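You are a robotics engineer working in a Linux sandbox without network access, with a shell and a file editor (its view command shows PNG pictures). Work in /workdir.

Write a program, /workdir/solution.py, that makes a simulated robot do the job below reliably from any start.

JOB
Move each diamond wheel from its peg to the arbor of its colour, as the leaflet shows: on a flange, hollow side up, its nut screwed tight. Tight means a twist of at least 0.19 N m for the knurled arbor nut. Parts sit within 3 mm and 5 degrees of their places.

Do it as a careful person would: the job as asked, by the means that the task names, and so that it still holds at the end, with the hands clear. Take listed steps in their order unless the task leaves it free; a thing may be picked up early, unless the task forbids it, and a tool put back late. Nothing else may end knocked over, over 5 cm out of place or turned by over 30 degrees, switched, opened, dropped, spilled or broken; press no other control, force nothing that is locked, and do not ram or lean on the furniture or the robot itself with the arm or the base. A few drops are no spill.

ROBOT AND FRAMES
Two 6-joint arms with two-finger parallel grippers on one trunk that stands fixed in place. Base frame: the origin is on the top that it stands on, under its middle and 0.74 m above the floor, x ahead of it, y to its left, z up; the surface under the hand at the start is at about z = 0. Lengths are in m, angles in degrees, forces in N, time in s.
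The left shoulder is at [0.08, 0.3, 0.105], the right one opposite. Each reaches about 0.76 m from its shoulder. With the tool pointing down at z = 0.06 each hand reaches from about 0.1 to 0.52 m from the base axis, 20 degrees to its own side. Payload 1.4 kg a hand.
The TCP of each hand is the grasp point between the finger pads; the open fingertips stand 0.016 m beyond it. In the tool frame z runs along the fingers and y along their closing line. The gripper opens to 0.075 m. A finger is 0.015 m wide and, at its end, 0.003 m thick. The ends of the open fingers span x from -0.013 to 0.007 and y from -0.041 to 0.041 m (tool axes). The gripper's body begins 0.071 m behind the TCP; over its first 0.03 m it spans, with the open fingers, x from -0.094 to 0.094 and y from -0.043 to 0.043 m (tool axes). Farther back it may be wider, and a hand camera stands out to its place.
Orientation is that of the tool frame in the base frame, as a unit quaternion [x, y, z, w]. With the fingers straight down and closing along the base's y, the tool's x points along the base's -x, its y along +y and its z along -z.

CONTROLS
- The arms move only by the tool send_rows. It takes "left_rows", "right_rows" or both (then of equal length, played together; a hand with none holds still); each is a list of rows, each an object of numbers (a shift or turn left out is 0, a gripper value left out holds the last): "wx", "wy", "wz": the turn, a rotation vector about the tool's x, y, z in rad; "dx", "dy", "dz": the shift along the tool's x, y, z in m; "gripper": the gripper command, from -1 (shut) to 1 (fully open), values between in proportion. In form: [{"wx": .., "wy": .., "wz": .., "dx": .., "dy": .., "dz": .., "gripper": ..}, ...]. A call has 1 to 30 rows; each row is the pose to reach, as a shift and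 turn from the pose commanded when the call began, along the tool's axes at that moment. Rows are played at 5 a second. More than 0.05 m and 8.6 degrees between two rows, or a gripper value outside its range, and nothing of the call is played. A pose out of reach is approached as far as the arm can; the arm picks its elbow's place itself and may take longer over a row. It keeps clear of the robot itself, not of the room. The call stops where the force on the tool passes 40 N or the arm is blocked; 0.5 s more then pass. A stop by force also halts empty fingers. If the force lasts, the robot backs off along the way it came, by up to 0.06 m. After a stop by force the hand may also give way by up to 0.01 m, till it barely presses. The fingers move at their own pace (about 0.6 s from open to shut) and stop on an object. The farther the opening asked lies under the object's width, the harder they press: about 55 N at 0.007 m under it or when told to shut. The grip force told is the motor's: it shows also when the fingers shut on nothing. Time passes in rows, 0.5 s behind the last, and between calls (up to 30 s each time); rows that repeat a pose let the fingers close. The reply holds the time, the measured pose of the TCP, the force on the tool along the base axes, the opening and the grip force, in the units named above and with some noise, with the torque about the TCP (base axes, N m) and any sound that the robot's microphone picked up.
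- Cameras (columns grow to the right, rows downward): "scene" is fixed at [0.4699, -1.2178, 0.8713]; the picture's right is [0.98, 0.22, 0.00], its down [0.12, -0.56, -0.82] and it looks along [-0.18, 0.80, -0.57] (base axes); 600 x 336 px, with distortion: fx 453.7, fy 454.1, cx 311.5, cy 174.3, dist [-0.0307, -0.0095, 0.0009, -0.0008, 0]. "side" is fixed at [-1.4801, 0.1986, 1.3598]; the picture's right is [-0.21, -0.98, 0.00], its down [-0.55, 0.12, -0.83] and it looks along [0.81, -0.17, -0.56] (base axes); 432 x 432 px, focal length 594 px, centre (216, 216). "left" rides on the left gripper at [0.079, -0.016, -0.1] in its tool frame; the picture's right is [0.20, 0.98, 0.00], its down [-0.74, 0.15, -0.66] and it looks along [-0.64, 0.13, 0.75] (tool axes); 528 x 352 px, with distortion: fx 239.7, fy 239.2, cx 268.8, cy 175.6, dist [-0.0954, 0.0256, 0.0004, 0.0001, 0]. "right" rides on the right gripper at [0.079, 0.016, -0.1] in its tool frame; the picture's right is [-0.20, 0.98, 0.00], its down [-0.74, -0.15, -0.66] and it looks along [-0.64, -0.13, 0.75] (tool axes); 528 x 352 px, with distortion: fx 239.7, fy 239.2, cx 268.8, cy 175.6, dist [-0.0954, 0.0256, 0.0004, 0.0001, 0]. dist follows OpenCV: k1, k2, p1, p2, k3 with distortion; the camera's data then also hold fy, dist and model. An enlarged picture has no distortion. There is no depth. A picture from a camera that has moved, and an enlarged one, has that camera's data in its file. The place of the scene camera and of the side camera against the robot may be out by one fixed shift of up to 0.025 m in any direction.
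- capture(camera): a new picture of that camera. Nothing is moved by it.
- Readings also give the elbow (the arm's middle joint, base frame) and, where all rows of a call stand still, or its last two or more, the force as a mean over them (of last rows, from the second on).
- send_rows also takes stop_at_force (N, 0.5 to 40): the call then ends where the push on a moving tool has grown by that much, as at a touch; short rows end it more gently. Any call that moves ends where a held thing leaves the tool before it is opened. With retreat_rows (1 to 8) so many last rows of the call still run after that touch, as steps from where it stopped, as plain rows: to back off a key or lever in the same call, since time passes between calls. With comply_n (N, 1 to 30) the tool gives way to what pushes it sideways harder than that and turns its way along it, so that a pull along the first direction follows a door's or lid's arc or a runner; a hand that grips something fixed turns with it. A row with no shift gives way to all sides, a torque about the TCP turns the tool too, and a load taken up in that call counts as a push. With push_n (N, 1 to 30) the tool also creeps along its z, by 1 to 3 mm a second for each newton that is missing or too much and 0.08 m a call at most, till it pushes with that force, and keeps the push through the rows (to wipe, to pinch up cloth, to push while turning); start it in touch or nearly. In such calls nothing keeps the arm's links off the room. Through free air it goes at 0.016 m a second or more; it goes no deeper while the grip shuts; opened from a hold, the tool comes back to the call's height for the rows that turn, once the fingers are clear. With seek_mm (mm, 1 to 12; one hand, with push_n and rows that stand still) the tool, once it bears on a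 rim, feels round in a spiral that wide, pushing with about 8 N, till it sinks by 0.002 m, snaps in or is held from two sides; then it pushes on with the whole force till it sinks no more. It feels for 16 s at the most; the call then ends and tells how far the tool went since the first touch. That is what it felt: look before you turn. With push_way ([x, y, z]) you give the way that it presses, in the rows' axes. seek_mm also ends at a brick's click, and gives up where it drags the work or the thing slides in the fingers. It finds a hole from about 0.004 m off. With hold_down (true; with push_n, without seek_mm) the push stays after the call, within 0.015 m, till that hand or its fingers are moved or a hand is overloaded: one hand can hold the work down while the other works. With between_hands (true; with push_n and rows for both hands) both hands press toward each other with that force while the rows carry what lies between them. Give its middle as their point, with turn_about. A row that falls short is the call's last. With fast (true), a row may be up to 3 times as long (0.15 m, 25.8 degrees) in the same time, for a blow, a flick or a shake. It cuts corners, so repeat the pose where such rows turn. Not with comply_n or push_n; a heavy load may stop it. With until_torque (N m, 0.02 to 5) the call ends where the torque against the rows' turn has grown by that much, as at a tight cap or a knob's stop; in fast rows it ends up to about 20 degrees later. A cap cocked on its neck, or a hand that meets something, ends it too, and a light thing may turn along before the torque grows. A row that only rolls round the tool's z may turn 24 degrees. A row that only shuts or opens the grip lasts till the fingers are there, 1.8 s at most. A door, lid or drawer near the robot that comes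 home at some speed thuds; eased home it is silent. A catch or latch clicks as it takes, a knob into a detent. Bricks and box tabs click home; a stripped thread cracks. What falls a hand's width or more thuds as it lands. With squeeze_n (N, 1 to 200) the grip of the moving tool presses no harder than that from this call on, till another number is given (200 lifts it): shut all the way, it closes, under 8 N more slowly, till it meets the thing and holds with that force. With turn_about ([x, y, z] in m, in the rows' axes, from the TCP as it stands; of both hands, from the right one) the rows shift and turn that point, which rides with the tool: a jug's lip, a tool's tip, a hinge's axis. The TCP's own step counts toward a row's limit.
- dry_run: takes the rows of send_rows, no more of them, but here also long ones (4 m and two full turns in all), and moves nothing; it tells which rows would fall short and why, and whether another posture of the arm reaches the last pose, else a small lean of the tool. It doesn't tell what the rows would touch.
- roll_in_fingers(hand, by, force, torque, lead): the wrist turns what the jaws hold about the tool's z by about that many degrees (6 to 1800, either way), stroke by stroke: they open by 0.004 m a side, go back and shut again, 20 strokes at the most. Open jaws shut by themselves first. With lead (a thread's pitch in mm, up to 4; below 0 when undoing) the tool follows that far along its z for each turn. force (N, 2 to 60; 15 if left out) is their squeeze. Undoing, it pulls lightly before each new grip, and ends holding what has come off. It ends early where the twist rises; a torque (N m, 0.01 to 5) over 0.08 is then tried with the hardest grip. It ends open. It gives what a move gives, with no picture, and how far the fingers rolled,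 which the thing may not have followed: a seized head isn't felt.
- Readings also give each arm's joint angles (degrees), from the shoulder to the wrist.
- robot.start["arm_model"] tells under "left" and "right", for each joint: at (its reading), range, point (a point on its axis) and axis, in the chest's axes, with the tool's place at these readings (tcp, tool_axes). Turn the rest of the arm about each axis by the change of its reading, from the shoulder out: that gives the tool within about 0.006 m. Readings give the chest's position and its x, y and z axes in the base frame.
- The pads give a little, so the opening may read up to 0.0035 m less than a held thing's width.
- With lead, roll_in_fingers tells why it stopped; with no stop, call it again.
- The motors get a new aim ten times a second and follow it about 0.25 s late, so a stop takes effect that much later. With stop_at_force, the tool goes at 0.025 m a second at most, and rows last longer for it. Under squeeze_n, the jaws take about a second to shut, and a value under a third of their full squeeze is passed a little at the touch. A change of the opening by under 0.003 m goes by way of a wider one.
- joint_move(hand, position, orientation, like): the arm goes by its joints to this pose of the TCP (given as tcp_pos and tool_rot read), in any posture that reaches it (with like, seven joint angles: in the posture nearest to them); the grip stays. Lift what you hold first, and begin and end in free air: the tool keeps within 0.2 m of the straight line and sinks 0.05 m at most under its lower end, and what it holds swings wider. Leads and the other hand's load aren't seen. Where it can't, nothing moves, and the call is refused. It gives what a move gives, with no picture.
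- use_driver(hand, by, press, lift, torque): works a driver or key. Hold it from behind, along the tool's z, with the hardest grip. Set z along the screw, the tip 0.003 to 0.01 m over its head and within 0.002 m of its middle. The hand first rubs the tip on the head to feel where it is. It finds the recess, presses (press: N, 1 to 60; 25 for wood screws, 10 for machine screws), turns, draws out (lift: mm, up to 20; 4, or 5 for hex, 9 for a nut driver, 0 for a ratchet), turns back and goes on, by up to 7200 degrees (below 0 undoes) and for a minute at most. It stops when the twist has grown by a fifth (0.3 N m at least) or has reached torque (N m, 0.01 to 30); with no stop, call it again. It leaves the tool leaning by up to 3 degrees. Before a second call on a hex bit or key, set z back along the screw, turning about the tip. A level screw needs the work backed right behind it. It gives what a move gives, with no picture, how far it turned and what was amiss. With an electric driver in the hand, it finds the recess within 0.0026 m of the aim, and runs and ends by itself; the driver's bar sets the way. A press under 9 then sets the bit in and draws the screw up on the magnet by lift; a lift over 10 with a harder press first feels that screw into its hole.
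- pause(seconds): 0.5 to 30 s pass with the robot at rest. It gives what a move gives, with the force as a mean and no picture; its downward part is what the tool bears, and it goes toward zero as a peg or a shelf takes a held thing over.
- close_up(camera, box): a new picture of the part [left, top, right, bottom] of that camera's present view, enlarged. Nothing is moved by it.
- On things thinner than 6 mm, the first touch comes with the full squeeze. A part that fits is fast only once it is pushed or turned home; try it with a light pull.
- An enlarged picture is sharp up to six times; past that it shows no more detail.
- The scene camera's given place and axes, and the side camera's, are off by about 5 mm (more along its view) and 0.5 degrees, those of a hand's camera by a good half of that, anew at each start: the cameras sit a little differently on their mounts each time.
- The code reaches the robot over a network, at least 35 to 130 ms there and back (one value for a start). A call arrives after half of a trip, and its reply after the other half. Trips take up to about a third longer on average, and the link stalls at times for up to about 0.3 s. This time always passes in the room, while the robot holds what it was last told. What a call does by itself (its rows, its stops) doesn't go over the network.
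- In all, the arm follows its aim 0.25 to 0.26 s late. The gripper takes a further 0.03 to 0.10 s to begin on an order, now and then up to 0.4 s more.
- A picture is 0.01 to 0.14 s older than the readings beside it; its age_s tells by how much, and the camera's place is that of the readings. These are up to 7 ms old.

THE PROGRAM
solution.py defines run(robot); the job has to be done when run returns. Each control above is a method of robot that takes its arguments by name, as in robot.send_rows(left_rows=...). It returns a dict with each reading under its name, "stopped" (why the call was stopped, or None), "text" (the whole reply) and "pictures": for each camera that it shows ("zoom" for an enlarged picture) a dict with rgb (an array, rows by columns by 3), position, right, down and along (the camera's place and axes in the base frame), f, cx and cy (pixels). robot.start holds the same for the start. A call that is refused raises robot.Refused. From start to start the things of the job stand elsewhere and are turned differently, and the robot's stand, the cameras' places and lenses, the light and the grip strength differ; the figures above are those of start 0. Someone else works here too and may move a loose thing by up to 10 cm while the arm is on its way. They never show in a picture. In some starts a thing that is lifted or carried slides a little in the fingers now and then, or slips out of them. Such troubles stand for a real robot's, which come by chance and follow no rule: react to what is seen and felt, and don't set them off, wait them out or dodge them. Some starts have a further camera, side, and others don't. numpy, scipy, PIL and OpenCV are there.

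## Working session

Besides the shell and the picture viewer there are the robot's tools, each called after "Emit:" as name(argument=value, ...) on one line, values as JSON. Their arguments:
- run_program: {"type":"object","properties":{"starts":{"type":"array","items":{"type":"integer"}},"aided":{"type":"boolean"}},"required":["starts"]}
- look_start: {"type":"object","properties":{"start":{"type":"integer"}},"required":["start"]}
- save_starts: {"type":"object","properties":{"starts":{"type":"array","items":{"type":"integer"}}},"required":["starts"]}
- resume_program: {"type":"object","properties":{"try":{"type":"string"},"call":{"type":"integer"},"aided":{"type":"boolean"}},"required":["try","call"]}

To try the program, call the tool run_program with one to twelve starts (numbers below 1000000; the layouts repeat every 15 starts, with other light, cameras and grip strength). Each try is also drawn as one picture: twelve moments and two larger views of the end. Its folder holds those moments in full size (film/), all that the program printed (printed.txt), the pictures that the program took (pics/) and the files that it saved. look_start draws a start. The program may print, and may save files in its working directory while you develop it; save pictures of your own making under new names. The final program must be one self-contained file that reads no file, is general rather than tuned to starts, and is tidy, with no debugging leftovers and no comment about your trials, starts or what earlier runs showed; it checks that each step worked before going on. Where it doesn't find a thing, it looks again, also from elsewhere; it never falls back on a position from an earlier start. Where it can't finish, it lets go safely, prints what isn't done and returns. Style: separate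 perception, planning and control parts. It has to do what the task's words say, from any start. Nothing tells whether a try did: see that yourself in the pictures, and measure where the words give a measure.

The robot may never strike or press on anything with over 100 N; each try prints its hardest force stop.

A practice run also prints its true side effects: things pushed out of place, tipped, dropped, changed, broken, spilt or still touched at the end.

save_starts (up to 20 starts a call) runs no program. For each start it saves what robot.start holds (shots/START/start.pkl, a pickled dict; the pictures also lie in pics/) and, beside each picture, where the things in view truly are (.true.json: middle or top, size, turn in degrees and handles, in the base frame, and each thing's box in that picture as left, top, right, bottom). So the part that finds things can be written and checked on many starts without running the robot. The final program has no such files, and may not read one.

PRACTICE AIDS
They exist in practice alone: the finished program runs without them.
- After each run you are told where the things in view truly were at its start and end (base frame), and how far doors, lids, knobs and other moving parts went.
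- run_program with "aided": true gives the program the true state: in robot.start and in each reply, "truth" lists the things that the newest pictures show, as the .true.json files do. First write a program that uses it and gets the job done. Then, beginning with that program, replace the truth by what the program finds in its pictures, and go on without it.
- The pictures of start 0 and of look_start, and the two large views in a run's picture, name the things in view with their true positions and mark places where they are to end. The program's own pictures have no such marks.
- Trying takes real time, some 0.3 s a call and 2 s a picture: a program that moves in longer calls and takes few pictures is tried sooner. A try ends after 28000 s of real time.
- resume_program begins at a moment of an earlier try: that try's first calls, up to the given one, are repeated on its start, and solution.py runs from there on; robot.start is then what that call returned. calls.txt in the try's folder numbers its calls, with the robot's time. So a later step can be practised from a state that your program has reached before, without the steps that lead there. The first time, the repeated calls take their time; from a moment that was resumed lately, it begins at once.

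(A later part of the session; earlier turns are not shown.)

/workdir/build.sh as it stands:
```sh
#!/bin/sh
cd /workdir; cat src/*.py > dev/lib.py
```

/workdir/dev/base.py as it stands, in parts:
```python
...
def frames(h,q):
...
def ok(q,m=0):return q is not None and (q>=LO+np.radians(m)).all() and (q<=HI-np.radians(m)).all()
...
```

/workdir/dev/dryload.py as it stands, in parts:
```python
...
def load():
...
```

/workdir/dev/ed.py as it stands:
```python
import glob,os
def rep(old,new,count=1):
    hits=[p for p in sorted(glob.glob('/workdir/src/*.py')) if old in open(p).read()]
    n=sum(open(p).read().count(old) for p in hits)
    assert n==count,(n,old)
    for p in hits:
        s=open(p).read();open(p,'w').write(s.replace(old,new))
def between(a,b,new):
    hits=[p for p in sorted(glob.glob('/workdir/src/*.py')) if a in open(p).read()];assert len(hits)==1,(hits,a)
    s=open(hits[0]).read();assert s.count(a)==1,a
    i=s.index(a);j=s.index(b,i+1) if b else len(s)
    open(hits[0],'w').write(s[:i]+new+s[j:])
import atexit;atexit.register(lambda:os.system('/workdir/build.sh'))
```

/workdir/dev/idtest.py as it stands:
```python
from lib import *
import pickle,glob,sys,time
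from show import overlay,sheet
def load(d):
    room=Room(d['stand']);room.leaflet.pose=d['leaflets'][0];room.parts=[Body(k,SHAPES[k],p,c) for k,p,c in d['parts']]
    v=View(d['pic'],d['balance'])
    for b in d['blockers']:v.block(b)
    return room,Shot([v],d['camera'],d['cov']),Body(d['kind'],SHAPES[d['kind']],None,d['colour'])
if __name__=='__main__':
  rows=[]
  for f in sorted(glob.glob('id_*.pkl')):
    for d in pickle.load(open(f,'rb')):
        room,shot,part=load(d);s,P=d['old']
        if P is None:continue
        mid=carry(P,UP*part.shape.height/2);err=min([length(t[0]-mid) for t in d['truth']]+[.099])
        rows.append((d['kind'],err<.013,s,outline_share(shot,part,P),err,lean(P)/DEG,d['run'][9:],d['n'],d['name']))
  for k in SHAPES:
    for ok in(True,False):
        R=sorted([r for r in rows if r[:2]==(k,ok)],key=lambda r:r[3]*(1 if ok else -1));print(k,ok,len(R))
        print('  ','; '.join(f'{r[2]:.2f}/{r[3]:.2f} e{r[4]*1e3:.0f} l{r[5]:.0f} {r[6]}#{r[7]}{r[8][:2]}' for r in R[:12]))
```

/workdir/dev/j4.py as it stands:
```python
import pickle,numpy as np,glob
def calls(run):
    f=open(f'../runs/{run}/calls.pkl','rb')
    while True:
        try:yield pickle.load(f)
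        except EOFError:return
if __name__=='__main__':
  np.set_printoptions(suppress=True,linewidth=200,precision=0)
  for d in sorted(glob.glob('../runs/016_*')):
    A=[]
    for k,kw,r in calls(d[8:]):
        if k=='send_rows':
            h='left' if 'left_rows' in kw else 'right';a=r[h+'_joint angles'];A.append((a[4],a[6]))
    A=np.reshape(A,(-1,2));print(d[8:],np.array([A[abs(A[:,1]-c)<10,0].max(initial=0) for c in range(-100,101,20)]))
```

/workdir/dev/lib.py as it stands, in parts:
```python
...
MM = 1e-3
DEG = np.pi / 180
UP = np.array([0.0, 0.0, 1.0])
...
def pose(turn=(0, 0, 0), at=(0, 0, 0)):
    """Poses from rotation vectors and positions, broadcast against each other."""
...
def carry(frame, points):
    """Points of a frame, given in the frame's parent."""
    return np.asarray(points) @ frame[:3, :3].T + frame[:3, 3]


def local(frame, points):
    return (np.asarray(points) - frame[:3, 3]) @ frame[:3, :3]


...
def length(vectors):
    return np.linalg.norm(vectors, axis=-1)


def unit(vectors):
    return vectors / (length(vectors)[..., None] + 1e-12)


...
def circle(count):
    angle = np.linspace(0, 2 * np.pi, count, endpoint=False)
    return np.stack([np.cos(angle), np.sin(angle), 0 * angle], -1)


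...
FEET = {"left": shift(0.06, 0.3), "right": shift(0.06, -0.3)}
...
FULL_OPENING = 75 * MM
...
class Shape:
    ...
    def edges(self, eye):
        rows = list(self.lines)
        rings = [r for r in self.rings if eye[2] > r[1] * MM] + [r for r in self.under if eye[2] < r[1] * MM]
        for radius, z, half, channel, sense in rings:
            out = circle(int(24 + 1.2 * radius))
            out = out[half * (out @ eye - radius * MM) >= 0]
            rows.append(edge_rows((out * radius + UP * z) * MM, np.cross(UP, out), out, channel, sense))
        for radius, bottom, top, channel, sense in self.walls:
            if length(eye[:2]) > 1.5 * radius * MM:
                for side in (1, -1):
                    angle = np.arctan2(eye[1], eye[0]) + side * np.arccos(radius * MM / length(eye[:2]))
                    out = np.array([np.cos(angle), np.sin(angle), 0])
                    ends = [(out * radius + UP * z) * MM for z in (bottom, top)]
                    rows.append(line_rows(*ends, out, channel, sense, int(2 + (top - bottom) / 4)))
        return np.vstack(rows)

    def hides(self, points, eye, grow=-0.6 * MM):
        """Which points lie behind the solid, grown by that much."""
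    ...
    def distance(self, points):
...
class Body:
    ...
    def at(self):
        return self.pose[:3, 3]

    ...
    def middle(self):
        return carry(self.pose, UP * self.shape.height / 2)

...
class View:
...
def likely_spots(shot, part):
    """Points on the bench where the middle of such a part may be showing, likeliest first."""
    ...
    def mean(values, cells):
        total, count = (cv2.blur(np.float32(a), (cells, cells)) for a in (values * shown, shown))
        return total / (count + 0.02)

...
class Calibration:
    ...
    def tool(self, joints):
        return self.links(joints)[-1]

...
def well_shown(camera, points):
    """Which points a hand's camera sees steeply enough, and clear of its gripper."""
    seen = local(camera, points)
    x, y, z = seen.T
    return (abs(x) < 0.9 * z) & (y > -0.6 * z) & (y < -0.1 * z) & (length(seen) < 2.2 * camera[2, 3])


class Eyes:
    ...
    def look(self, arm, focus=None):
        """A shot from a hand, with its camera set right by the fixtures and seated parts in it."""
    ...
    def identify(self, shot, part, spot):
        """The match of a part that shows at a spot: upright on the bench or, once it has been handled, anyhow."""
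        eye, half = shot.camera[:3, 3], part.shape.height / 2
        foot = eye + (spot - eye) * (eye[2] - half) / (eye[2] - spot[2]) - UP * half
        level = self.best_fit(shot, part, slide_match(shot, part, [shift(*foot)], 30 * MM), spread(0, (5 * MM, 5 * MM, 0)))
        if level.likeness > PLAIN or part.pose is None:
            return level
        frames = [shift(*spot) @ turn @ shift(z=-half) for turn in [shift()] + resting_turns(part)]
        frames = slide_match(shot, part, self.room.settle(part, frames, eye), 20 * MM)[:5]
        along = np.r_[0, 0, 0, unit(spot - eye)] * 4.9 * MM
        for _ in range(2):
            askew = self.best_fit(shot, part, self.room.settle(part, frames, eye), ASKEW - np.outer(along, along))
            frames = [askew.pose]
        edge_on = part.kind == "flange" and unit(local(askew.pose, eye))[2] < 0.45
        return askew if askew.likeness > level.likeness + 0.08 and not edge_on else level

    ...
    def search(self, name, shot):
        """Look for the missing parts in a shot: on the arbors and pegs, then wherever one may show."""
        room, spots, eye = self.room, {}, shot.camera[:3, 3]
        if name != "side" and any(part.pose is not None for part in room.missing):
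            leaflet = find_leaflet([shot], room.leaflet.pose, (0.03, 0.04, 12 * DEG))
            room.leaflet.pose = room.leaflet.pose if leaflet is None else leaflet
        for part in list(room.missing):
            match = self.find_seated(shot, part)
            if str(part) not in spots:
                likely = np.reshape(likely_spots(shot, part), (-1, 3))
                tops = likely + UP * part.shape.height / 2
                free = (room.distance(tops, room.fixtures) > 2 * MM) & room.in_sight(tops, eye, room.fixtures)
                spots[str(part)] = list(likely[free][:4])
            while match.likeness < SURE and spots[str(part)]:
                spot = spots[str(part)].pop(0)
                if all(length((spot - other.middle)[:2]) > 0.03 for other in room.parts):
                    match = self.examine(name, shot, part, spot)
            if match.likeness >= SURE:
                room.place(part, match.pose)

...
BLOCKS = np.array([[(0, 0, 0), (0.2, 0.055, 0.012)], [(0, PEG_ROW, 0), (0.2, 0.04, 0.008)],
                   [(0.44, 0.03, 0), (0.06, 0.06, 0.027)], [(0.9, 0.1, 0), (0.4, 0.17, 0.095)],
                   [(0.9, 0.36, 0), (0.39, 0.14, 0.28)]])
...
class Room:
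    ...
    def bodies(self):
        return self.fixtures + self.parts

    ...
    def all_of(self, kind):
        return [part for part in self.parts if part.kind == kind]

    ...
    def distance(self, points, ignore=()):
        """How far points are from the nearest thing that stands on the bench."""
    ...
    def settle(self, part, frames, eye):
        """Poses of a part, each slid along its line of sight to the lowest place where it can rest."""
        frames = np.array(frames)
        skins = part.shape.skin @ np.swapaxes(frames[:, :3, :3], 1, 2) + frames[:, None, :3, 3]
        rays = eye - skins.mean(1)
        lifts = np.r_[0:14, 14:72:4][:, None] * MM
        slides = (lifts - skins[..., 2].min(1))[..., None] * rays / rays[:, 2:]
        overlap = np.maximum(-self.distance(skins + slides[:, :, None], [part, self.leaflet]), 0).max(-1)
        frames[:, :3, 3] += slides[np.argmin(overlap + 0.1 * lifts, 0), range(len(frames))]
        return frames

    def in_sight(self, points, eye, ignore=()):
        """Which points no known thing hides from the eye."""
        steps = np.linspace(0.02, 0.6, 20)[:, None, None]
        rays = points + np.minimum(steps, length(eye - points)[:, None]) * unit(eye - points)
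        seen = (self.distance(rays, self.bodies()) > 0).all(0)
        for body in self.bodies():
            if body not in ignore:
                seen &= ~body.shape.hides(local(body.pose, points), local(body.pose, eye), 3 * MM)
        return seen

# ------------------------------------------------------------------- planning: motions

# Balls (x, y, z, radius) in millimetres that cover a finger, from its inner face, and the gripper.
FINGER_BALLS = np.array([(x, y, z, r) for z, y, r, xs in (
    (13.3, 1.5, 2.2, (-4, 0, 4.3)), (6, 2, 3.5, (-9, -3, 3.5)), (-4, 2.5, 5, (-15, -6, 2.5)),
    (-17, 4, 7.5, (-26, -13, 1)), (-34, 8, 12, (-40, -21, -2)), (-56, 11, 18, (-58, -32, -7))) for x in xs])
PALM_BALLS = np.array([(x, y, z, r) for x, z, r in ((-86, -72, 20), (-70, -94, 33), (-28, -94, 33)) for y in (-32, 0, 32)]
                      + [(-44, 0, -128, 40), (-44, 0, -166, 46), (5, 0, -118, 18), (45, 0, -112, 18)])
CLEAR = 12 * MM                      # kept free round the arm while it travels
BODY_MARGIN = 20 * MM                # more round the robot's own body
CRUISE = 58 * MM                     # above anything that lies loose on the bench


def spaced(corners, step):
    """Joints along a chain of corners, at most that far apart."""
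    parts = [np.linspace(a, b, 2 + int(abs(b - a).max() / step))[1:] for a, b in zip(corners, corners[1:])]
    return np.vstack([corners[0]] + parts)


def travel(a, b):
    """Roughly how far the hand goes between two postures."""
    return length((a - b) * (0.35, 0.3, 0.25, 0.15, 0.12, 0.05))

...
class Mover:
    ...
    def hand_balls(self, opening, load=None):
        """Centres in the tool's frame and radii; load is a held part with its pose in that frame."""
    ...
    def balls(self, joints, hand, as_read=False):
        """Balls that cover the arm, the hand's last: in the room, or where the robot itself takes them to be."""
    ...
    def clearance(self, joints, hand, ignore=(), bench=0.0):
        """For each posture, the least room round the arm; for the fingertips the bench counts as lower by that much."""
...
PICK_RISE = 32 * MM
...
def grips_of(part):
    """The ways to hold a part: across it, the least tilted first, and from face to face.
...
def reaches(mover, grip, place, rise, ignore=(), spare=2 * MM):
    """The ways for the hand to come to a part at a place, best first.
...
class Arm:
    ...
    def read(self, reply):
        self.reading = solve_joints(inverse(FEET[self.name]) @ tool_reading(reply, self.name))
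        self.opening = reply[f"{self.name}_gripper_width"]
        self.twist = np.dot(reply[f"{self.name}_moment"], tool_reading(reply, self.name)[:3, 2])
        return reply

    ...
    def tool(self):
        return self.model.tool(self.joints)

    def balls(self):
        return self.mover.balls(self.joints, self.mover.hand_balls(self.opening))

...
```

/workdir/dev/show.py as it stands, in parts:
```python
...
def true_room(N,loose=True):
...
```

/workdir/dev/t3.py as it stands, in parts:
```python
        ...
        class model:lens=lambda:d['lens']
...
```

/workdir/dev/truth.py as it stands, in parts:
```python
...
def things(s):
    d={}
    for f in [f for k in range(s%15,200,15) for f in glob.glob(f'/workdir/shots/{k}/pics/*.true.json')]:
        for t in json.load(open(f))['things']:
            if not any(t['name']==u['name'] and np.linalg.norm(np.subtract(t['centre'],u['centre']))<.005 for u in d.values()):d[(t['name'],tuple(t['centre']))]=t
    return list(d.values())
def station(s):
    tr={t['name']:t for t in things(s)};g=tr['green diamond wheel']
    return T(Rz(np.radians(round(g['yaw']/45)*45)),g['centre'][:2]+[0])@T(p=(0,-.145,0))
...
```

```bash
cd /workdir/dev; cat > e2.py <<'E'
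from ed import *
rep("rows = list(self.lines)","rows = [np.zeros((0, 11)), *self.lines]")
E
python e2.py; (python t.py 0 1 2 3 4 5 6 7 > /tmp/a.txt &  python t.py 8 9 10 11 12 13 14 > /tmp/b.txt; wait); cat /tmp/a.txt /tmp/b.txt | awk '/==/{print} !/==/{ if ($0 !~ /arbor (right|left) 0\./) print}' | cut -c1-150
cat > c3.py <<'E'
import sys,pickle,glob
from lib import *
np.set_printoptions(suppress=True,linewidth=200,precision=1)
job=pickle.load(open('../runs/018_start1008/o/0132_job.pkl','rb'));room=job.room
part=max(room.all_of('flange'),key=lambda p:p.at[1]);arm=job.arms[0]
print(room.leaflet.pose[:3,3]*1e3,room.leaflet.pose[1,0]/DEG,arm.model.foot[:3,3]*1e3,job.arms[1].joints/DEG,len(arm.mover.shunned),[(str(p),p.at*1e3) for p in room.parts if p.at[1]>.2])
for oa in (arm.mover.other_arm,(np.zeros((0,3)),np.zeros(0))):
  arm.mover.other_arm=oa
  print([(round(g.tilt/DEG),len(reaches(arm.mover,g,part.pose,PICK_RISE,[part]))) for g in grips_of(part)])
import truth as TR;from show import true_room
r=true_room(3);print(r.leaflet.pose[:3,3]*1e3,r.leaflet.pose[1,0]/DEG,(r.stand@FEET['right'])[:3,3]*1e3)
E
python c3.py
```

```text
== 0 right [-90.   0.  42.  82.   0.   0.] [90.  0. 42. 82.  0.  0.]
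   flange [-0.29  0.27] green arbor right 1.48 30 75 [67. 51. 49. 51. 11. 19.] 0.3s 
   nut [0.27 0.13] green arbor right 1.45 -15 62 [  10.   56.   37.   81.   14. -111.] 0.5s stroke 27 0
== 1 right [-90.   0.  42.  82.   0.   0.] [90.  0. 42. 82.  0.  0.]
   flange [-0.26  0.3 ] [-0.28 -0.02] left 1.56 0 75 [ -5.  20.  98.  62.   0. -43.] 1.3s 
   nut [0.27 0.12] green arbor right 1.96 30 62 [  2.  54.  39.  57. -10. -18.] 0.2s stroke 27 0
== 2 right [-90.   0.  42.  82.   0.   0.] [90.  0. 42. 82.  0.  0.]
   nut [0.3  0.08] green arbor right 1.95 30 62 [-2. 50. 48. 52. -5. -8.] 0.2s stroke 27 0
== 3 right [-90.   0.  42.  82.   0.   0.] [90.  0. 42. 82.  0.  0.]
   flange [-0.35  0.26] red arbor right 1.47 30 75 [71. 55. 42. 52.  2.  3.] 0.1s 
   flange [-0.26  0.3 ] [-0.28  0.02] left 1.91 -10 75 [ -4.   9. 114.  59.  10. -79.] 1.9s 
   nut [0.3  0.14] green arbor right 1.95 30 62 [-0. 52. 43. 54. -0. -0.] 0.2s stroke 27 0
== 4 right [-90.   0.  42.  82.   0.   0.] [90.  0. 42. 82.  0.  0.]
   nut [0.3  0.07] blue arbor right 1.2 20 62 [-6. 50. 45. 64.  1.  2.] 0.4s stroke 28 0
   nut [0.25 0.13] red arbor right 1.2 20 62 [ 3. 53. 39. 67.  1.  3.] 0.6s stroke 27 0
   nut [0.28 0.22] [ 0.18 -0.14] right 2.75 40 62 [ 6. 55. 43. 42. -1. -1.] 1.0s 
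== 5 right [-90.   0.  42.  82.   0.   0.] [90.  0. 42. 82.  0.  0.]
   flange [-0.24  0.27] [-0.28 -0.02] right 2.2 35 66 [61. 58. 38. 50. 13. 20.] 1.5s 
   nut [0.32 0.07] green arbor right 1.95 30 62 [-3. 53. 43. 54. -2. -3.] 0.2s stroke 27 0
== 6 right [-90.   0.  42.  82.   0.   0.] [90.  0. 42. 82.  0.  0.]
   flange [-0.09 -0.16] blue arbor right 1.6 -20 75 [ 14.  -9. 137.  71.  -7.  20.] 0.6s 
   nut [0.31 0.06] red arbor right 1.2 20 62 [-7. 50. 45. 65.  0.  0.] 0.5s stroke 27 0
   nut [0.33 0.16] [ 0.18 -0.14] right 2.75 40 62 [-2. 49. 53. 37. -1. -1.] 1.4s 
== 7 right [-90.   0.  42.  82.   0.   0.] [90.  0. 42. 82.  0.  0.]
   nut [0.24 0.1 ] red arbor right 1.53 -15 62 [ -5.  56.  37.  81. -14. 108.] 0.4s stroke 28 0
   nut [0.35 0.19] [ 0.16 -0.14] right 7.5 55 62 [ 4. 58. 46. 20.  3.  2.] 1.0s 
== 8 right [-90.   0.  42.  82.   0.   0.] [90.  0. 42. 82.  0.  0.]
   nut [0.27 0.25] [ 0.18 -0.14] right 3.34 45 62 [  5.  57.  40.  39. -17. -18.] 1.1s 
== 9 left [90.  0. 42. 82.  0.  0.] [-75.   0.  42.  82.   0.   0.]
   nut [0.34 0.25] red arbor left 1.92 25 62 [-39.  56.  34.  64.  -1.  -1.] 0.4s stroke 28 0
== 10 right [-90.   0.  42.  82.   0.   0.] [90.  0. 42. 82.  0.  0.]
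   nut [0.31 0.12] green arbor right 1.95 30 62 [-3. 51. 46. 53. -2. -3.] 0.2s stroke 27 0
== 11 right [-90.   0.  42.  82.   0.   0.] [90.  0. 42. 82.  0.  0.]
   flange [-0.38  0.05] red arbor right 2.08 20 75 [93. 32. 79. 51. 11. 31.] 0.4s 
   nut [0.32 0.17] red arbor right 1.95 30 62 [ 4. 52. 44. 53. -2. -3.] 0.1s stroke 28 0
== 12 left [90.  0. 42. 82.  0.  0.] [-75.   0.  42.  82.   0.   0.]
   flange [-0.29  0.28] red arbor left 1.11 -20 75 [  43.   57.   43.   74.   19. -108.] 0.3s 
   nut [0.29 0.25] red arbor left 1.22 20 62 [-35.  50.  44.  65.   1.   2.] 0.6s stroke 28 0
== 13 right [-90.   0.  42.  82.   0.   0.] [90.  0. 42. 82.  0.  0.]
   nut [0.29 0.12] green arbor right 2.61 30 62 [ 2. 58. 32. 59. -3. -5.] 0.1s stroke 27 0
== 14 right [-90.   0.  42.  82.   0.   0.] [90.  0. 42. 82.  0.  0.]
   flange [-0.34  0.14] green arbor right 1.51 -25 75 [ 65.  54.  51.  69. -24. 104.] 0.5s 
   flange [-0.29  0.23] [-0.28 -0.  ] right 1.93 35 75 [69. 51. 51. 42.  1.  1.] 1.4s 
   nut [0.25 0.11] red arbor right 1.2 20 62 [  9.  49.  46.  65.  -5. -13.] 0.5s stroke 27 0
[  4.6 330.3   0. ] -1.999593868184039 [-113.2 -245.9    0. ] [89.6  0.7 42.2 81.6  0.3  0. ] 0 [('flange', array([-350.8,  266.8,   -0. ])), ('flange', array([-259.3,  299. ,   -0. ]))]
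[(0, 0), (-5, 0), (5, 0), (-10, 0), (10, 0), (-15, 0), (15, 0), (-20, 0), (20, 0), (-25, 0), (25, 0), (-30, 0), (30, 0), (-35, 0), (35, 0), (-40, 0), (40, 0), (-45, 0), (45, 1), (-50, 0), (50, 0), (-55, 0), (55, 0), (90, 0)]
[(0, 0), (-5, 0), (5, 0), (-10, 0), (10, 0), (-15, 0), (15, 0), (-20, 0), (20, 0), (-25, 0), (25, 0), (-30, 0), (30, 0), (-35, 0), (35, 0), (-40, 0), (40, 0), (-45, 0), (45, 1), (-50, 0), (50, 0), (-55, 0), (55, 0), (90, 0)]
[ 12.0208 313.9985   0.    ] -1.9995938681840442 [-100.4092 -255.2224    0.    ]
```

```bash
cd /workdir; ls runs | tr '\n' ' '; grep -h "PLAN flange \[-2[56]" runs/01[4-7]_*/log.txt | cut -c1-150 | head; cd dev; cat > c3.py <<'E'
import sys,pickle,glob
from lib import *
np.set_printoptions(suppress=True,linewidth=200,precision=1)
for f in ('018_start1008/o/0132','018_start1006/o/0087'):
  job=pickle.load(open(f'../runs/{f}_job.pkl','rb'));room=job.room
  for arm in job.arms:
    m=arm.mover;random=np.random.default_rng(0)
    P = random.uniform((-100, -25, 50, 35, -40, -105), (100, 50, 120, 84, 40, 105), (1500, 6)) * DEG
    tools = m.model.tool(P);P = P[(abs(tools[:, 2, 3] - 0.21) < 0.08) & (tools[:, 2, 2] < -0.6)]
    h=m.hand_balls(FULL_OPENING);c,r=m.balls(P,h)
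    print(arm.name,len(P),np.percentile(m.clearance(P,h),(10,50,90,100))*1e3,np.median(room.distance(c)-r,0)[:5]*1e3,arm.model.foot[:3,3]*1e3,(room.stand@FEET[arm.name])[:3,3]*1e3)
E
python c3.py; cat ../src/40_calibration.py
```

```text
002_start13 003_start13 004_start13 005_start10 005_start13 006_start13 007_start13 009_start13 010_start13 011_start13 012_start0 013_start0 013_start1 013_start12 013_start3 013_start7 013_start9 014_start1 014_start11 014_start12 014_start2 014_start3 014_start4 014_start7 014_start9 015_start2 016_start1 016_start10 016_start11 016_start12 016_start14 016_start2 016_start4 016_start5 016_start6 016_start7 016_start8 016_start9 017_start11 017_start12 017_start17 017_start2 018_start1005 018_start1006 018_start1007 018_start1008 018_start1009 018_start1010 018_start2001 018_start2002 018_start2003 018_start2004 018_start2005 018_start2006   165 #80 t120 PLAN flange [-258.6 304.6 0. ] -> green arbor ('right', (1.05), (40.0), (75.0), ([59., 59., 39., 40., -2., -1.]), ([-300., -60., 0.])) 
  155 #76 t91 PLAN flange [-254.9 35.1 0. ] -> green arbor ('left', (0.0), (0.0), (75.0), ([51., 22., 94., 61., 0., 0.]), ([-130., 0., 28.])) 0.7s
  136 #78 t60 PLAN flange [-258. -5.9 -0. ] -> blue arbor ('right', (0.0), (0.0), (75.0), ([ 76., 18., 102., 63., 2., -2.]), ([130., 0., 28.])) 0.4s
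  239 #129 t157 PLAN flange [-262.6 303.4 0. ] -> green arbor ('right', (1.54), (45.0), (75.0), ([69., 64., 31., 62., 40., 49.]), ([-300., -0., 0.])) 
   71 #34 t38 PLAN flange [-26. -89.7 0. ] -> blue arbor ('right', (0.01), (0.0), (75.0), ([ 26., -10., 131., 57., -2., -19.]), ([130., 0., 28.])) 0.3
   76 #35 t38 PLAN flange [-257.4 -24.9 -0. ] -> blue arbor ('right', (0.0), (0.0), (75.0), ([76., 21., 95., 60., 0., 2.]), ([130., 0., 28.])) 0.4s
  215 #114 t131 PLAN flange [-261.4 -51.3 0. ] -> red arbor ('left', (0.0), (0.0), (75.0), ([ 65., 15., 105., 61., 1., -2.]), ([ 0., 0., 28.])) 0.5s
  171 #85 t105 PLAN flange [-258.6 304.4 0. ] -> red arbor ('right', (1.05), (40.0), (75.0), ([59., 58., 40., 39., -2., -1.]), ([-280., -20., 0.])) 0.
  195 #100 t112 PLAN flange [-254.9 35. -0. ] -> green arbor ('left', (0.0), (0.0), (75.0), ([51., 22., 94., 61., 0., 0.]), ([-130., 0., 28.])) 0.6s
  280 #139 t179 PLAN flange [-254. 31.8 -0. ] -> red arbor ('left', (0.0), (0.0), (75.0), ([52., 22., 95., 61., 0., 1.]), ([ 0., 0., 28.])) 0.6s
right 423 [ 27.7 102.1 110.9 120.1] [-25.   40.2 105.9 158.4 218.6] [-113.2 -245.9    0. ] [-102.8 -254.3    0. ]
left 447 [-177.2   -6.1   86.4  105.3] [-28.4  36.5 102.1 152.6 199.7] [-535.   180.9    0. ] [-524.5  172.5    0. ]
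right 446 [ 39.9  99.4 112.  120.6] [-24.9  39.5 104.9 157.2 218.2] [-111.7 -303.     0. ] [ -99.8 -307.     0. ]
left 447 [-113.7   19.2   97.9  105.2] [-28.7  36.3 101.9 154.2 208.4] [-538.5  118.7    0. ] [-526.5  114.8    0. ]

# ------------------------------------------------- perception: where the arms truly are

class Calibration:
    """Where an arm's links truly are for what its motors read, learnt from its camera.

    The unknowns, six of each: the foot's pose, the joints' zeros, their play, their sag,
    and the camera's pose on the gripper.
    """

    USUAL = np.r_[np.zeros(12), np.array((0.17, 0.04, 0.02, 0.06, 0.12, 0.08)) * DEG,
                  np.array((0, 0.27, 0.3, 0.7, 0.4, 0)) * DEG, np.zeros(6)]
    DOUBT = np.r_[np.array((0.6, 0.6, 1.5)) * DEG, np.array((18, 18, 9)) * MM,
                  np.array((0.2, 0.7, 0.7, 2.5, 2.5, 2.5)) * DEG, np.full(6, 0.08 * DEG),
                  np.full(6, 0.3 * DEG), np.full(3, 0.2 * DEG), np.full(3, 2 * MM)]
    UNMODELLED = spread(0.12 * DEG, 0.4 * MM)

    def __init__(self, foot, mount):
        self.foot, self.mount = foot, mount
        self.values, self.cov = self.USUAL.copy(), np.diag(self.DOUBT ** 2)
        self.sightings = []          # (motor readings, sense, evidence); no readings: a look at the fingers
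        self.latest = np.eye(4)      # what the newest picture showed beyond the model

    @staticmethod
    def sag(joints):
        slopes = np.cumsum(joints[..., 1:4], -1)
        side = np.sin(joints[..., 4:5]) * np.cos(slopes[..., 2:])
        return np.concatenate([0 * side, np.sin(slopes - (0, 0.24, 0)), side, 0 * side], -1)

    def joints(self, reading, sense, values=None):
        """The joints behind their play; sense is the way that each motor last turned."""
        return reading - (self.values if values is None else values)[..., 12:18] * sense

    def links(self, joints, values=None):
        foot = self.latest @ self.foot if values is None else self.foot
        values = self.values if values is None else values
        bent = joints + values[..., 6:12] + values[..., 18:24] * self.sag(joints)
        return [foot @ pose(values[..., :3], values[..., 3:6]) @ link for link in link_poses(bent)]

    def tool(self, joints):
        return self.links(joints)[-1]

    def lens(self, values=None):
        """The camera's pose in the tool's frame."""
        return nudge(self.mount, (self.values if values is None else values)[..., 24:])

    def joints_for(self, tool):
        bent = solve_joints(inverse(self.latest @ self.foot @ pose(self.values[:3], self.values[3:6])) @ tool)
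        joints = bent - self.values[6:12]
        return joints - self.values[18:24] * self.sag(joints - self.values[18:24] * self.sag(joints))

    def cameras(self, reading, sense):
        """The camera's pose under the present unknowns, and its slopes along each of them."""
        values = self.values + np.vstack([np.zeros(30), 1e-5 * np.eye(30)])
        poses = self.lens(values)
        if reading is not None:
            poses = self.links(self.joints(reading, sense, values), values)[-1] @ poses
        return poses[0], gap(poses[0], poses[1:]).T / 1e-5

    def expect(self, reading, sense):
        """The camera's pose and its covariance."""
        camera, slope = self.cameras(reading, sense)
        return camera, slope @ self.cov @ slope.T + self.UNMODELLED

    def learn(self, reading, sense, evidence):
        blur = inverse(np.eye(6) + evidence.information @ self.UNMODELLED)
        self.sightings.append((reading, sense, Evidence(evidence.camera, blur @ evidence.information, blur @ evidence.pull)))
        for _ in range(3 if len(self.sightings) < 16 else 1):
            information, pull = np.diag(self.DOUBT ** -2.0), (self.USUAL - self.values) / self.DOUBT ** 2
            for *motors, (seen, weight, push) in self.sightings:
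                camera, slope = self.cameras(*motors)
                miss = gap(camera, seen)
                surprise = miss @ inverse(np.eye(6) + weight @ slope @ self.cov @ slope.T) @ weight @ miss
                trust = 1 / (1 + max(surprise, 0) / 25)
                information += trust * slope.T @ weight @ slope
                pull += trust * slope.T @ (weight @ miss + push)
            self.cov = inverse(information)
            self.values = self.values + self.cov @ pull
        if reading is not None:
            self.latest = evidence.camera @ inverse(self.cameras(reading, sense)[0])
```

```bash
cd /workdir; cat dev/idtest2.py | head -60; cat dev/log.py; sed -n 1,30p src/35_search.py; for r in 1005 1007 1009 1010; do echo "-- $r"; grep -h "INJECTED\|PRINT\|LOSE" runs/018_start$r/log.txt | cut -c7-150 | head -9; done
```

```text
from idtest import *
from multiprocessing import Pool
def one(f):
    rows=[]
    for d in pickle.load(open(f,'rb')):
        room,shot,part=load(d);part.pose=shift();s,P=Eyes(None,room,[]).identify(shot,part,d['spot'])
        mid=carry(P,UP*part.shape.height/2);err,tl=min([(length(t[0]-mid),t[1]) for t in d['truth']]+[(.099,0)])
        o=outline_share(shot,part,P,room.bodies());v=shot.views[0]
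        g=sample(v.channels,v.project(local(shot.camera,carry(P,part.shape.skin*(.75,.75,.9)+UP*.002))))[:,3]
        rows.append((d['kind'],err<.013,s,s*s/max(o,1e-3),o,np.percentile(g,80)/np.median(v.channels[...,3]),err,lean(P)/DEG-tl,d['run'][9:],d['n'],d['name']))
    return rows
rows=sum(Pool(2).map(one,sorted(glob.glob('id_*.pkl'))[::-1],1),[])
for k in SHAPES:
    for ok in(True,False):
        R=sorted([r for r in rows if r[:2]==(k,ok)],key=lambda r:r[2]*(1 if ok else -1));print(k,ok,len(R),np.percentile([r[5] for r in R],[0,50,100]),np.percentile([r[6] for r in R],[50,90,100]),np.percentile([abs(r[7]) for r in R],[50,90,100]))
        print('  ','; '.join(f'{r[2]:.2f}={r[3]:.2f}/{r[4]:.2f} d{r[5]:.2f} e{r[6]*1e3:.0f} l{r[7]:.0f} {r[8]}#{r[9]}{r[10][:2]}' for r in R[:9]))
import time,pickle,lib,numpy as np,cv2
from show import overlay
F=open('log.txt','w');T0=time.time()
def log(*a):print(f'{time.time()-T0:5.0f}',*a,file=F,flush=True)
def mm(x):return (np.asarray(x)*1e3).round(1)
def dg(x):return np.degrees(x).round(2)
class Rec:
    def __init__(s,r):s.r=r;s.start=r.start;s.Refused=r.Refused;s.f=open('calls.pkl','wb');pickle.dump(('start',{},r.start),s.f);s.n=0;s.last=r.start
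    def __getattr__(s,k):
        def f(**kw):
            s.n+=1
            try:r=getattr(s.r,k)(**kw)
            except s.Refused as e:log('REFUSED',s.n,k,e);pickle.dump((k,kw,str(e)),s.f);raise
            pickle.dump((k,kw,r),s.f);s.f.flush();s.last=r
            if r.get('stopped'):log('STOP',s.n,k,r['stopped'])
            return r
        return f
def truth(robot,name,near,S):
    ts=[t for t in robot.last.get('truth',[]) if name in t['name']]
    if not ts:return None
    t=min(ts,key=lambda t:np.linalg.norm(lib.local(S,t['centre'])-near));return mm(lib.local(S,t['centre'])),t['tilt'],t['yaw']

# ----------------------------------------------------------------- perception: search

Shot = namedtuple("Shot", "views camera cov")


def camera_pose(picture):
    axes = np.array([picture["right"], picture["down"], picture["along"]], float).T
    return pose(Rotation.from_matrix(axes).as_rotvec(), picture["position"])


def level_grid(low, high, z, step):
    x, y = np.meshgrid(np.arange(low[0], high[0], step), np.arange(low[1], high[1], step))
    return np.dstack([x, y, np.full(x.shape, z)])


def peaks_of(score, least, apart, most):
    """Rows and columns of the highest local maxima."""
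    score = score.astype(np.float32)
    cells = np.argwhere((score > least) & (score >= cv2.dilate(score, np.ones((apart, apart), np.uint8))))
    return [tuple(cell) for cell in cells[np.argsort(-score[tuple(cells.T)])][:most]]


def find_plate(views, cameras):
    """The plate's rough pose in the robot's frame, from the pattern of six patches of paint."""
    step, low = 5 * MM, np.array([-0.5, -0.95])
    sites = np.array([(i * PITCH, y, 0) for y in (0, PEG_ROW) for i in (-1, 0, 1)])
    turned = sites @ np.swapaxes(hinge(2, np.arange(0, 360, 1.5) * DEG)[:, :3, :3], 1, 2)
    maps, guesses = [], []
    for view, camera in zip(views, cameras):
-- 1005
#55 t56 INJECTED DROP flange 20 25
#58 t65 PRINT Setback: the right arm was stopped: injected.
#58 t65  LOSE flange [131.2 -3. 82.4] recover true-seen [-80.3 -11.8 -68.4] tilt 176 yaw 109.0
#171 t218 PRINT Setback: matmul: Input operand 1 has a mismatch in its core dimension 0, with gufunc signature (n?,k),(k,m?)->(n?,m?) (size 6 is
#171 t218 PRINT Setback: matmul: Input operand 1 has a mismatch in its core dimension 0, with gufunc signature (n?,k),(k,m?)->(n?,m?) (size 6 is
#171 t218 PRINT Setback: matmul: Input operand 1 has a mismatch in its core dimension 0, with gufunc signature (n?,k),(k,m?)->(n?,m?) (size 6 is
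#171 t218 PRINT Setback: matmul: Input operand 1 has a mismatch in its core dimension 0, with gufunc signature (n?,k),(k,m?)->(n?,m?) (size 6 is
#171 t218 PRINT Setback: matmul: Input operand 1 has a mismatch in its core dimension 0, with gufunc signature (n?,k),(k,m?)->(n?,m?) (size 6 is
#171 t218 PRINT Setback: matmul: Input operand 1 has a mismatch in its core dimension 0, with gufunc signature (n?,k),(k,m?)->(n?,m?) (size 6 is
-- 1007
#74 t71 INJECTED DROP flange 14 24
#78 t79 PRINT Setback: the right arm was stopped: injected.
#78 t79  LOSE flange [85. -9.6 98.5] recover true-seen [-181.9 -131.8 -98.5] tilt 0 yaw 6.0
#101 t116 INJECTED DROP flange 23 32
#104 t126 PRINT Setback: the right arm was stopped: injected.
#104 t126  LOSE flange [108.2 9.3 86. ] recover true-seen [-36.7 14.8 -74. ] tilt 0 yaw 146.0
#224 t308 PRINT Setback: matmul: Input operand 1 has a mismatch in its core dimension 0, with gufunc signature (n?,k),(k,m?)->(n?,m?) (size 6 is
#224 t308 PRINT Setback: matmul: Input operand 1 has a mismatch in its core dimension 0, with gufunc signature (n?,k),(k,m?)->(n?,m?) (size 6 is
#224 t308 PRINT Setback: matmul: Input operand 1 has a mismatch in its core dimension 0, with gufunc signature (n?,k),(k,m?)->(n?,m?) (size 6 is
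-- 1009
#58 t60 INJECTED DROP flange 8 18
#61 t66 PRINT Setback: the right arm was stopped: injected.
#61 t66  LOSE flange [ 90.4 -17.3 96.2] recover true-seen [-35. -11.5 -84.2] tilt 0 yaw -160.0
#184 t244 PRINT Setback: matmul: Input operand 1 has a mismatch in its core dimension 0, with gufunc signature (n?,k),(k,m?)->(n?,m?) (size 6 is
#184 t244 PRINT Setback: matmul: Input operand 1 has a mismatch in its core dimension 0, with gufunc signature (n?,k),(k,m?)->(n?,m?) (size 6 is
#184 t244 PRINT Setback: matmul: Input operand 1 has a mismatch in its core dimension 0, with gufunc signature (n?,k),(k,m?)->(n?,m?) (size 6 is
#184 t244 PRINT Setback: matmul: Input operand 1 has a mismatch in its core dimension 0, with gufunc signature (n?,k),(k,m?)->(n?,m?) (size 6 is
#184 t244 PRINT Setback: matmul: Input operand 1 has a mismatch in its core dimension 0, with gufunc signature (n?,k),(k,m?)->(n?,m?) (size 6 is
#184 t244 PRINT Setback: matmul: Input operand 1 has a mismatch in its core dimension 0, with gufunc signature (n?,k),(k,m?)->(n?,m?) (size 6 is
-- 1010
#53 t58 INJECTED DROP flange 17 29
#56 t66 PRINT Setback: the right arm was stopped: injected.
#56 t66  LOSE flange [49.6 14.3 91.3] recover true-seen [-15.6 65.6 -91.3] tilt 180 yaw 28.0
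#69 t86 PRINT Setback: the right arm was stopped: stopped in row 10 (right hand): the held thing left the tool; the commanded pose is now the me
#69 t86  LOSE flange [-395.6 8.8 31.2] recover true-seen [ 1. -1. -31.2] tilt 0 yaw -177.0
#82 t107 PRINT Setback: matmul: Input operand 1 has a mismatch in its core dimension 0, with gufunc signature (n?,k),(k,m?)->(n?,m?) (size 6 is 
#82 t107 PRINT Setback: matmul: Input operand 1 has a mismatch in its core dimension 0, with gufunc signature (n?,k),(k,m?)->(n?,m?) (size 6 is 
#82 t107 PRINT Setback: matmul: Input operand 1 has a mismatch in its core dimension 0, with gufunc signature (n?,k),(k,m?)->(n?,m?) (size 6 is 
#82 t107 PRINT Setback: matmul: Input operand 1 has a mismatch in its core dimension 0, with gufunc signature (n?,k),(k,m?)->(n?,m?) (size 6 is 
```

```bash
cd /workdir/dev; cat > e3.py <<'E'
from ed import *
rep('''        overlap = np.maximum(-self.distance(skins + slides[:, :, None], [part, self.leaflet]), 0).max(-1)
        frames[:, :3, 3] += slides[np.argmin(overlap + 0.1 * lifts, 0), range(len(frames))]
        return frames

    def in_sight(self, points, eye, ignore=()):
        """Which points no known thing hides from the eye."""
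        steps = np.linspace(0.02, 0.6, 20)[:, None, None]
        rays = points + np.minimum(steps, length(eye - points)[:, None]) * unit(eye - points)
        seen = (self.distance(rays, self.bodies()) > 0).all(0)
        for body in self.bodies():
            if body not in ignore:
                seen &= ~body.shape.hides(local(body.pose, points), local(body.pose, eye), 3 * MM)
        return seen
''','''        overlap = np.maximum(-self.distance(skins + slides[:, :, None], [part, self.leaflet]), 0).max(-1)
        core = (skins.mean(1) + slides)[:, :, None] + circle(5) * 0.7 * part.shape.radius
        hidden = self.covered(core.reshape(-1, 3), eye, [part]).reshape(core.shape[:3]).sum(-1) > 3
        frames[:, :3, 3] += slides[np.argmin(overlap + 0.1 * lifts + 10 * MM * hidden, 0), range(len(frames))]
        return frames

    def footing(self, part, middle, eye):
        """Where an upright part stands, on the bench, the plate or the rack, if its middle shows at a point."""
        half = part.shape.height / 2
        feet = [eye + (middle - eye) * (eye[2] - half - z) / (eye[2] - middle[2]) - UP * half for z in (*BLOCKS[:2, 1, 2], 0)]
        return next((foot for foot, (at, size) in zip(feet, BLOCKS[:2]) if (abs(foot - at) < size)[:2].all()), feet[-1])

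    def covered(self, points, eye, ignore=()):
        """Which points a fixture or a part hides from the eye."""
        return np.any([body.shape.hides(local(body.pose, points), local(body.pose, eye), 3 * MM)
                       for body in self.bodies() if body not in ignore], 0)

    def in_sight(self, points, eye, ignore=()):
        """Which points no known thing hides from the eye."""
        steps = np.linspace(0.02, 0.6, 20)[:, None, None]
        rays = points + np.minimum(steps, length(eye - points)[:, None]) * unit(eye - points)
        return (self.distance(rays, self.bodies()) > 0).all(0) & ~self.covered(points, eye, ignore)

    def could_show(self, part, middles, eye):
        """At which points a missing part could be what shows: on the free bench or, once it has been handled, on things."""
        tops = middles + UP * part.shape.height / 2
        if part.pose is None:
            free = (self.distance(tops, self.fixtures) > 2 * MM) & self.in_sight(tops, eye, self.fixtures)
        else:
            free = self.in_sight(tops, eye, self.bodies())
        for body in self.arbors + self.pegs + self.parts:
            axis = carry(body.pose, np.linspace(0, UP * body.shape.height, 5))
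            aside = length(np.cross(axis[:, None] - eye, unit(middles - eye)))
            free &= aside[2] > 0.025 if str(body) == str(part) else aside.min(0) > 8 * MM
        return free
''')
rep('''        foot = eye + (spot - eye) * (eye[2] - half) / (eye[2] - spot[2]) - UP * half
''','''        foot = self.room.footing(part, spot, eye)
''')
rep('''                tops = likely + UP * part.shape.height / 2
                free = (room.distance(tops, room.fixtures) > 2 * MM) & room.in_sight(tops, eye, room.fixtures)
                spots[str(part)] = list(likely[free][:4])
''','''                spots[str(part)] = list(likely[room.could_show(part, likely, eye)][:4])
''')
rep('''                if all(length((spot - other.middle)[:2]) > 0.03 for other in room.parts):
''','''                if room.could_show(part, spot[None], eye)[0]:
''')
E
python e3.py; cat > r1.py <<'E'
"""replay searches: rank of the true place among the leads"""
import sys,pickle,glob,re
from lib import *
import truth as TR
from j4 import calls
np.set_printoptions(suppress=True,linewidth=200,precision=0)
class R:
    def capture(s,camera):return s.r
for a in sys.argv[1:]:
    run,n0,n1=a.split(':');n0,n1=int(n0),int(n1);S=TR.station(int(run.split('start')[1]))
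    job=pickle.load(open(f'../runs/{run}/o/{n0:04}_job.pkl','rb'));room=job.room;rb=job.eyes.robot=R();part=room.missing[-1];true=None;out=[]
    for n,(k,kw,r) in enumerate(calls(run)):
        if n>n1:break
        if n<=n0 or isinstance(r,str):continue
        if k=='send_rows':
            for arm in job.arms:
                if arm.name+'_tool_rot' in r:arm.read(r)
        for t in r.get('truth',[]):
            c=local(S,t['centre'])
            if part.kind in t['name'] and all(length(c-p.middle)>.015 for p in room.all_of(part.kind)):true=c;tilt=t['tilt']
        if k=='capture' and kw['camera'] in FEET and true is not None:
            rb.r=r;arm=[a for a in job.arms if a.name==kw['camera']][0];shot=job.eyes.look(arm);eye=shot.camera[:3,3]
            L=np.reshape(likely_spots(shot,part),(-1,3));ok=room.could_show(part,L,eye)
            d=length(np.cross(true-eye,unit(L-eye)));ws=well_shown(shot.camera,true[None])[0]
            if len(d) and d.min()<.02:
                i=np.flatnonzero(d<.02)[0];m=job.eyes.identify(shot,part,L[i])
                out.append(f'{n}:{"W"*ws}r{ok[:i].sum() if ok[i] else "X"}/{ok.sum()} {m[0]:.2f} e{1e3*length(carry(m[1],UP*part.shape.height/2)-true):.0f}')
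            else:out.append(f'{n}:{"W"*ws}-/{ok.sum()}')
    print(run,part,true*1e3,tilt,'; '.join(out))
E
sed -i 's/{"W"\*ws}/{"W"*int(ws)}/g' r1.py; python r1.py 018_start1005:58:170 018_start1007:104:220 018_start1009:61:180
```

```text
Traceback (most recent call last):
  File "/workdir/dev/r1.py", line 11, in <module>
    job=pickle.load(open(f'../runs/{run}/o/{n0:04}_job.pkl','rb'));room=job.room;rb=job.eyes.robot=R();part=room.missing[-1];true=None;out=[]
                                                                                                            ~~~~~~~~~~~~^^^^
IndexError: list index out of range
```

```bash
cd /workdir/dev; for r in 1005 1007 1009; do ls ../runs/018_start$r/o/*job.pkl | head -7 | sed 's/.*o\///' | tr '\n' ' '; echo; done; python r1.py 018_start1005:59:170 018_start1007:105:220 018_start1009:62:180
```

```text
0043_job.pkl 0058_job.pkl 0060_job.pkl 0171_job.pkl 
0063_job.pkl 0078_job.pkl 0080_job.pkl 0104_job.pkl 0106_job.pkl 0224_job.pkl 0457_job.pkl 
0048_job.pkl 0061_job.pkl 0063_job.pkl 0184_job.pkl Traceback (most recent call last):
  File "/workdir/dev/r1.py", line 11, in <module>
    job=pickle.load(open(f'../runs/{run}/o/{n0:04}_job.pkl','rb'));room=job.room;rb=job.eyes.robot=R();part=room.missing[-1];true=None;out=[]
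                    ~~~~^^^^^^^^^^^^^^^^^^^^^^^^^^^^^^^^^^^^^^^^^
FileNotFoundError: [Errno 2] No such file or directory: '../runs/018_start1005/o/0059_job.pkl'
```

```bash
cd /workdir/dev; python r1.py 018_start1005:60:170 018_start1007:106:220 018_start1009:63:180
```

```text
018_start1005 flange [ 51. -15.  21.] 176 61:-/12; 68:Wr0/13 0.89 e2; 75:Wr0/13 0.82 e2; 113:-/3; 116:r0/8 0.60 e3; 121:Wr0/10 0.65 e2; 128:-/1; 161:r0/14 0.75 e2; 167:-/3
018_start1007 flange [71. 24. 19.] 0 107:Wr0/15 0.83 e1; 114:-/14; 119:Wr0/19 0.66 e1; 155:Wr0/13 0.79 e1; 160:-/9; 166:-/3; 170:r0/14 0.86 e0; 204:-/9; 212:-/0; 219:r10/13 0.71 e1
018_start1009 flange [ 55. -29.  19.] 0 64:Wr0/13 0.84 e1; 70:Wr0/13 0.86 e2; 76:-/7; 114:r0/14 0.89 e1; 120:Wr0/14 0.90 e1; 127:Wr0/17 0.90 e2; 133:-/5; 174:rX/17 0.72 e25
```

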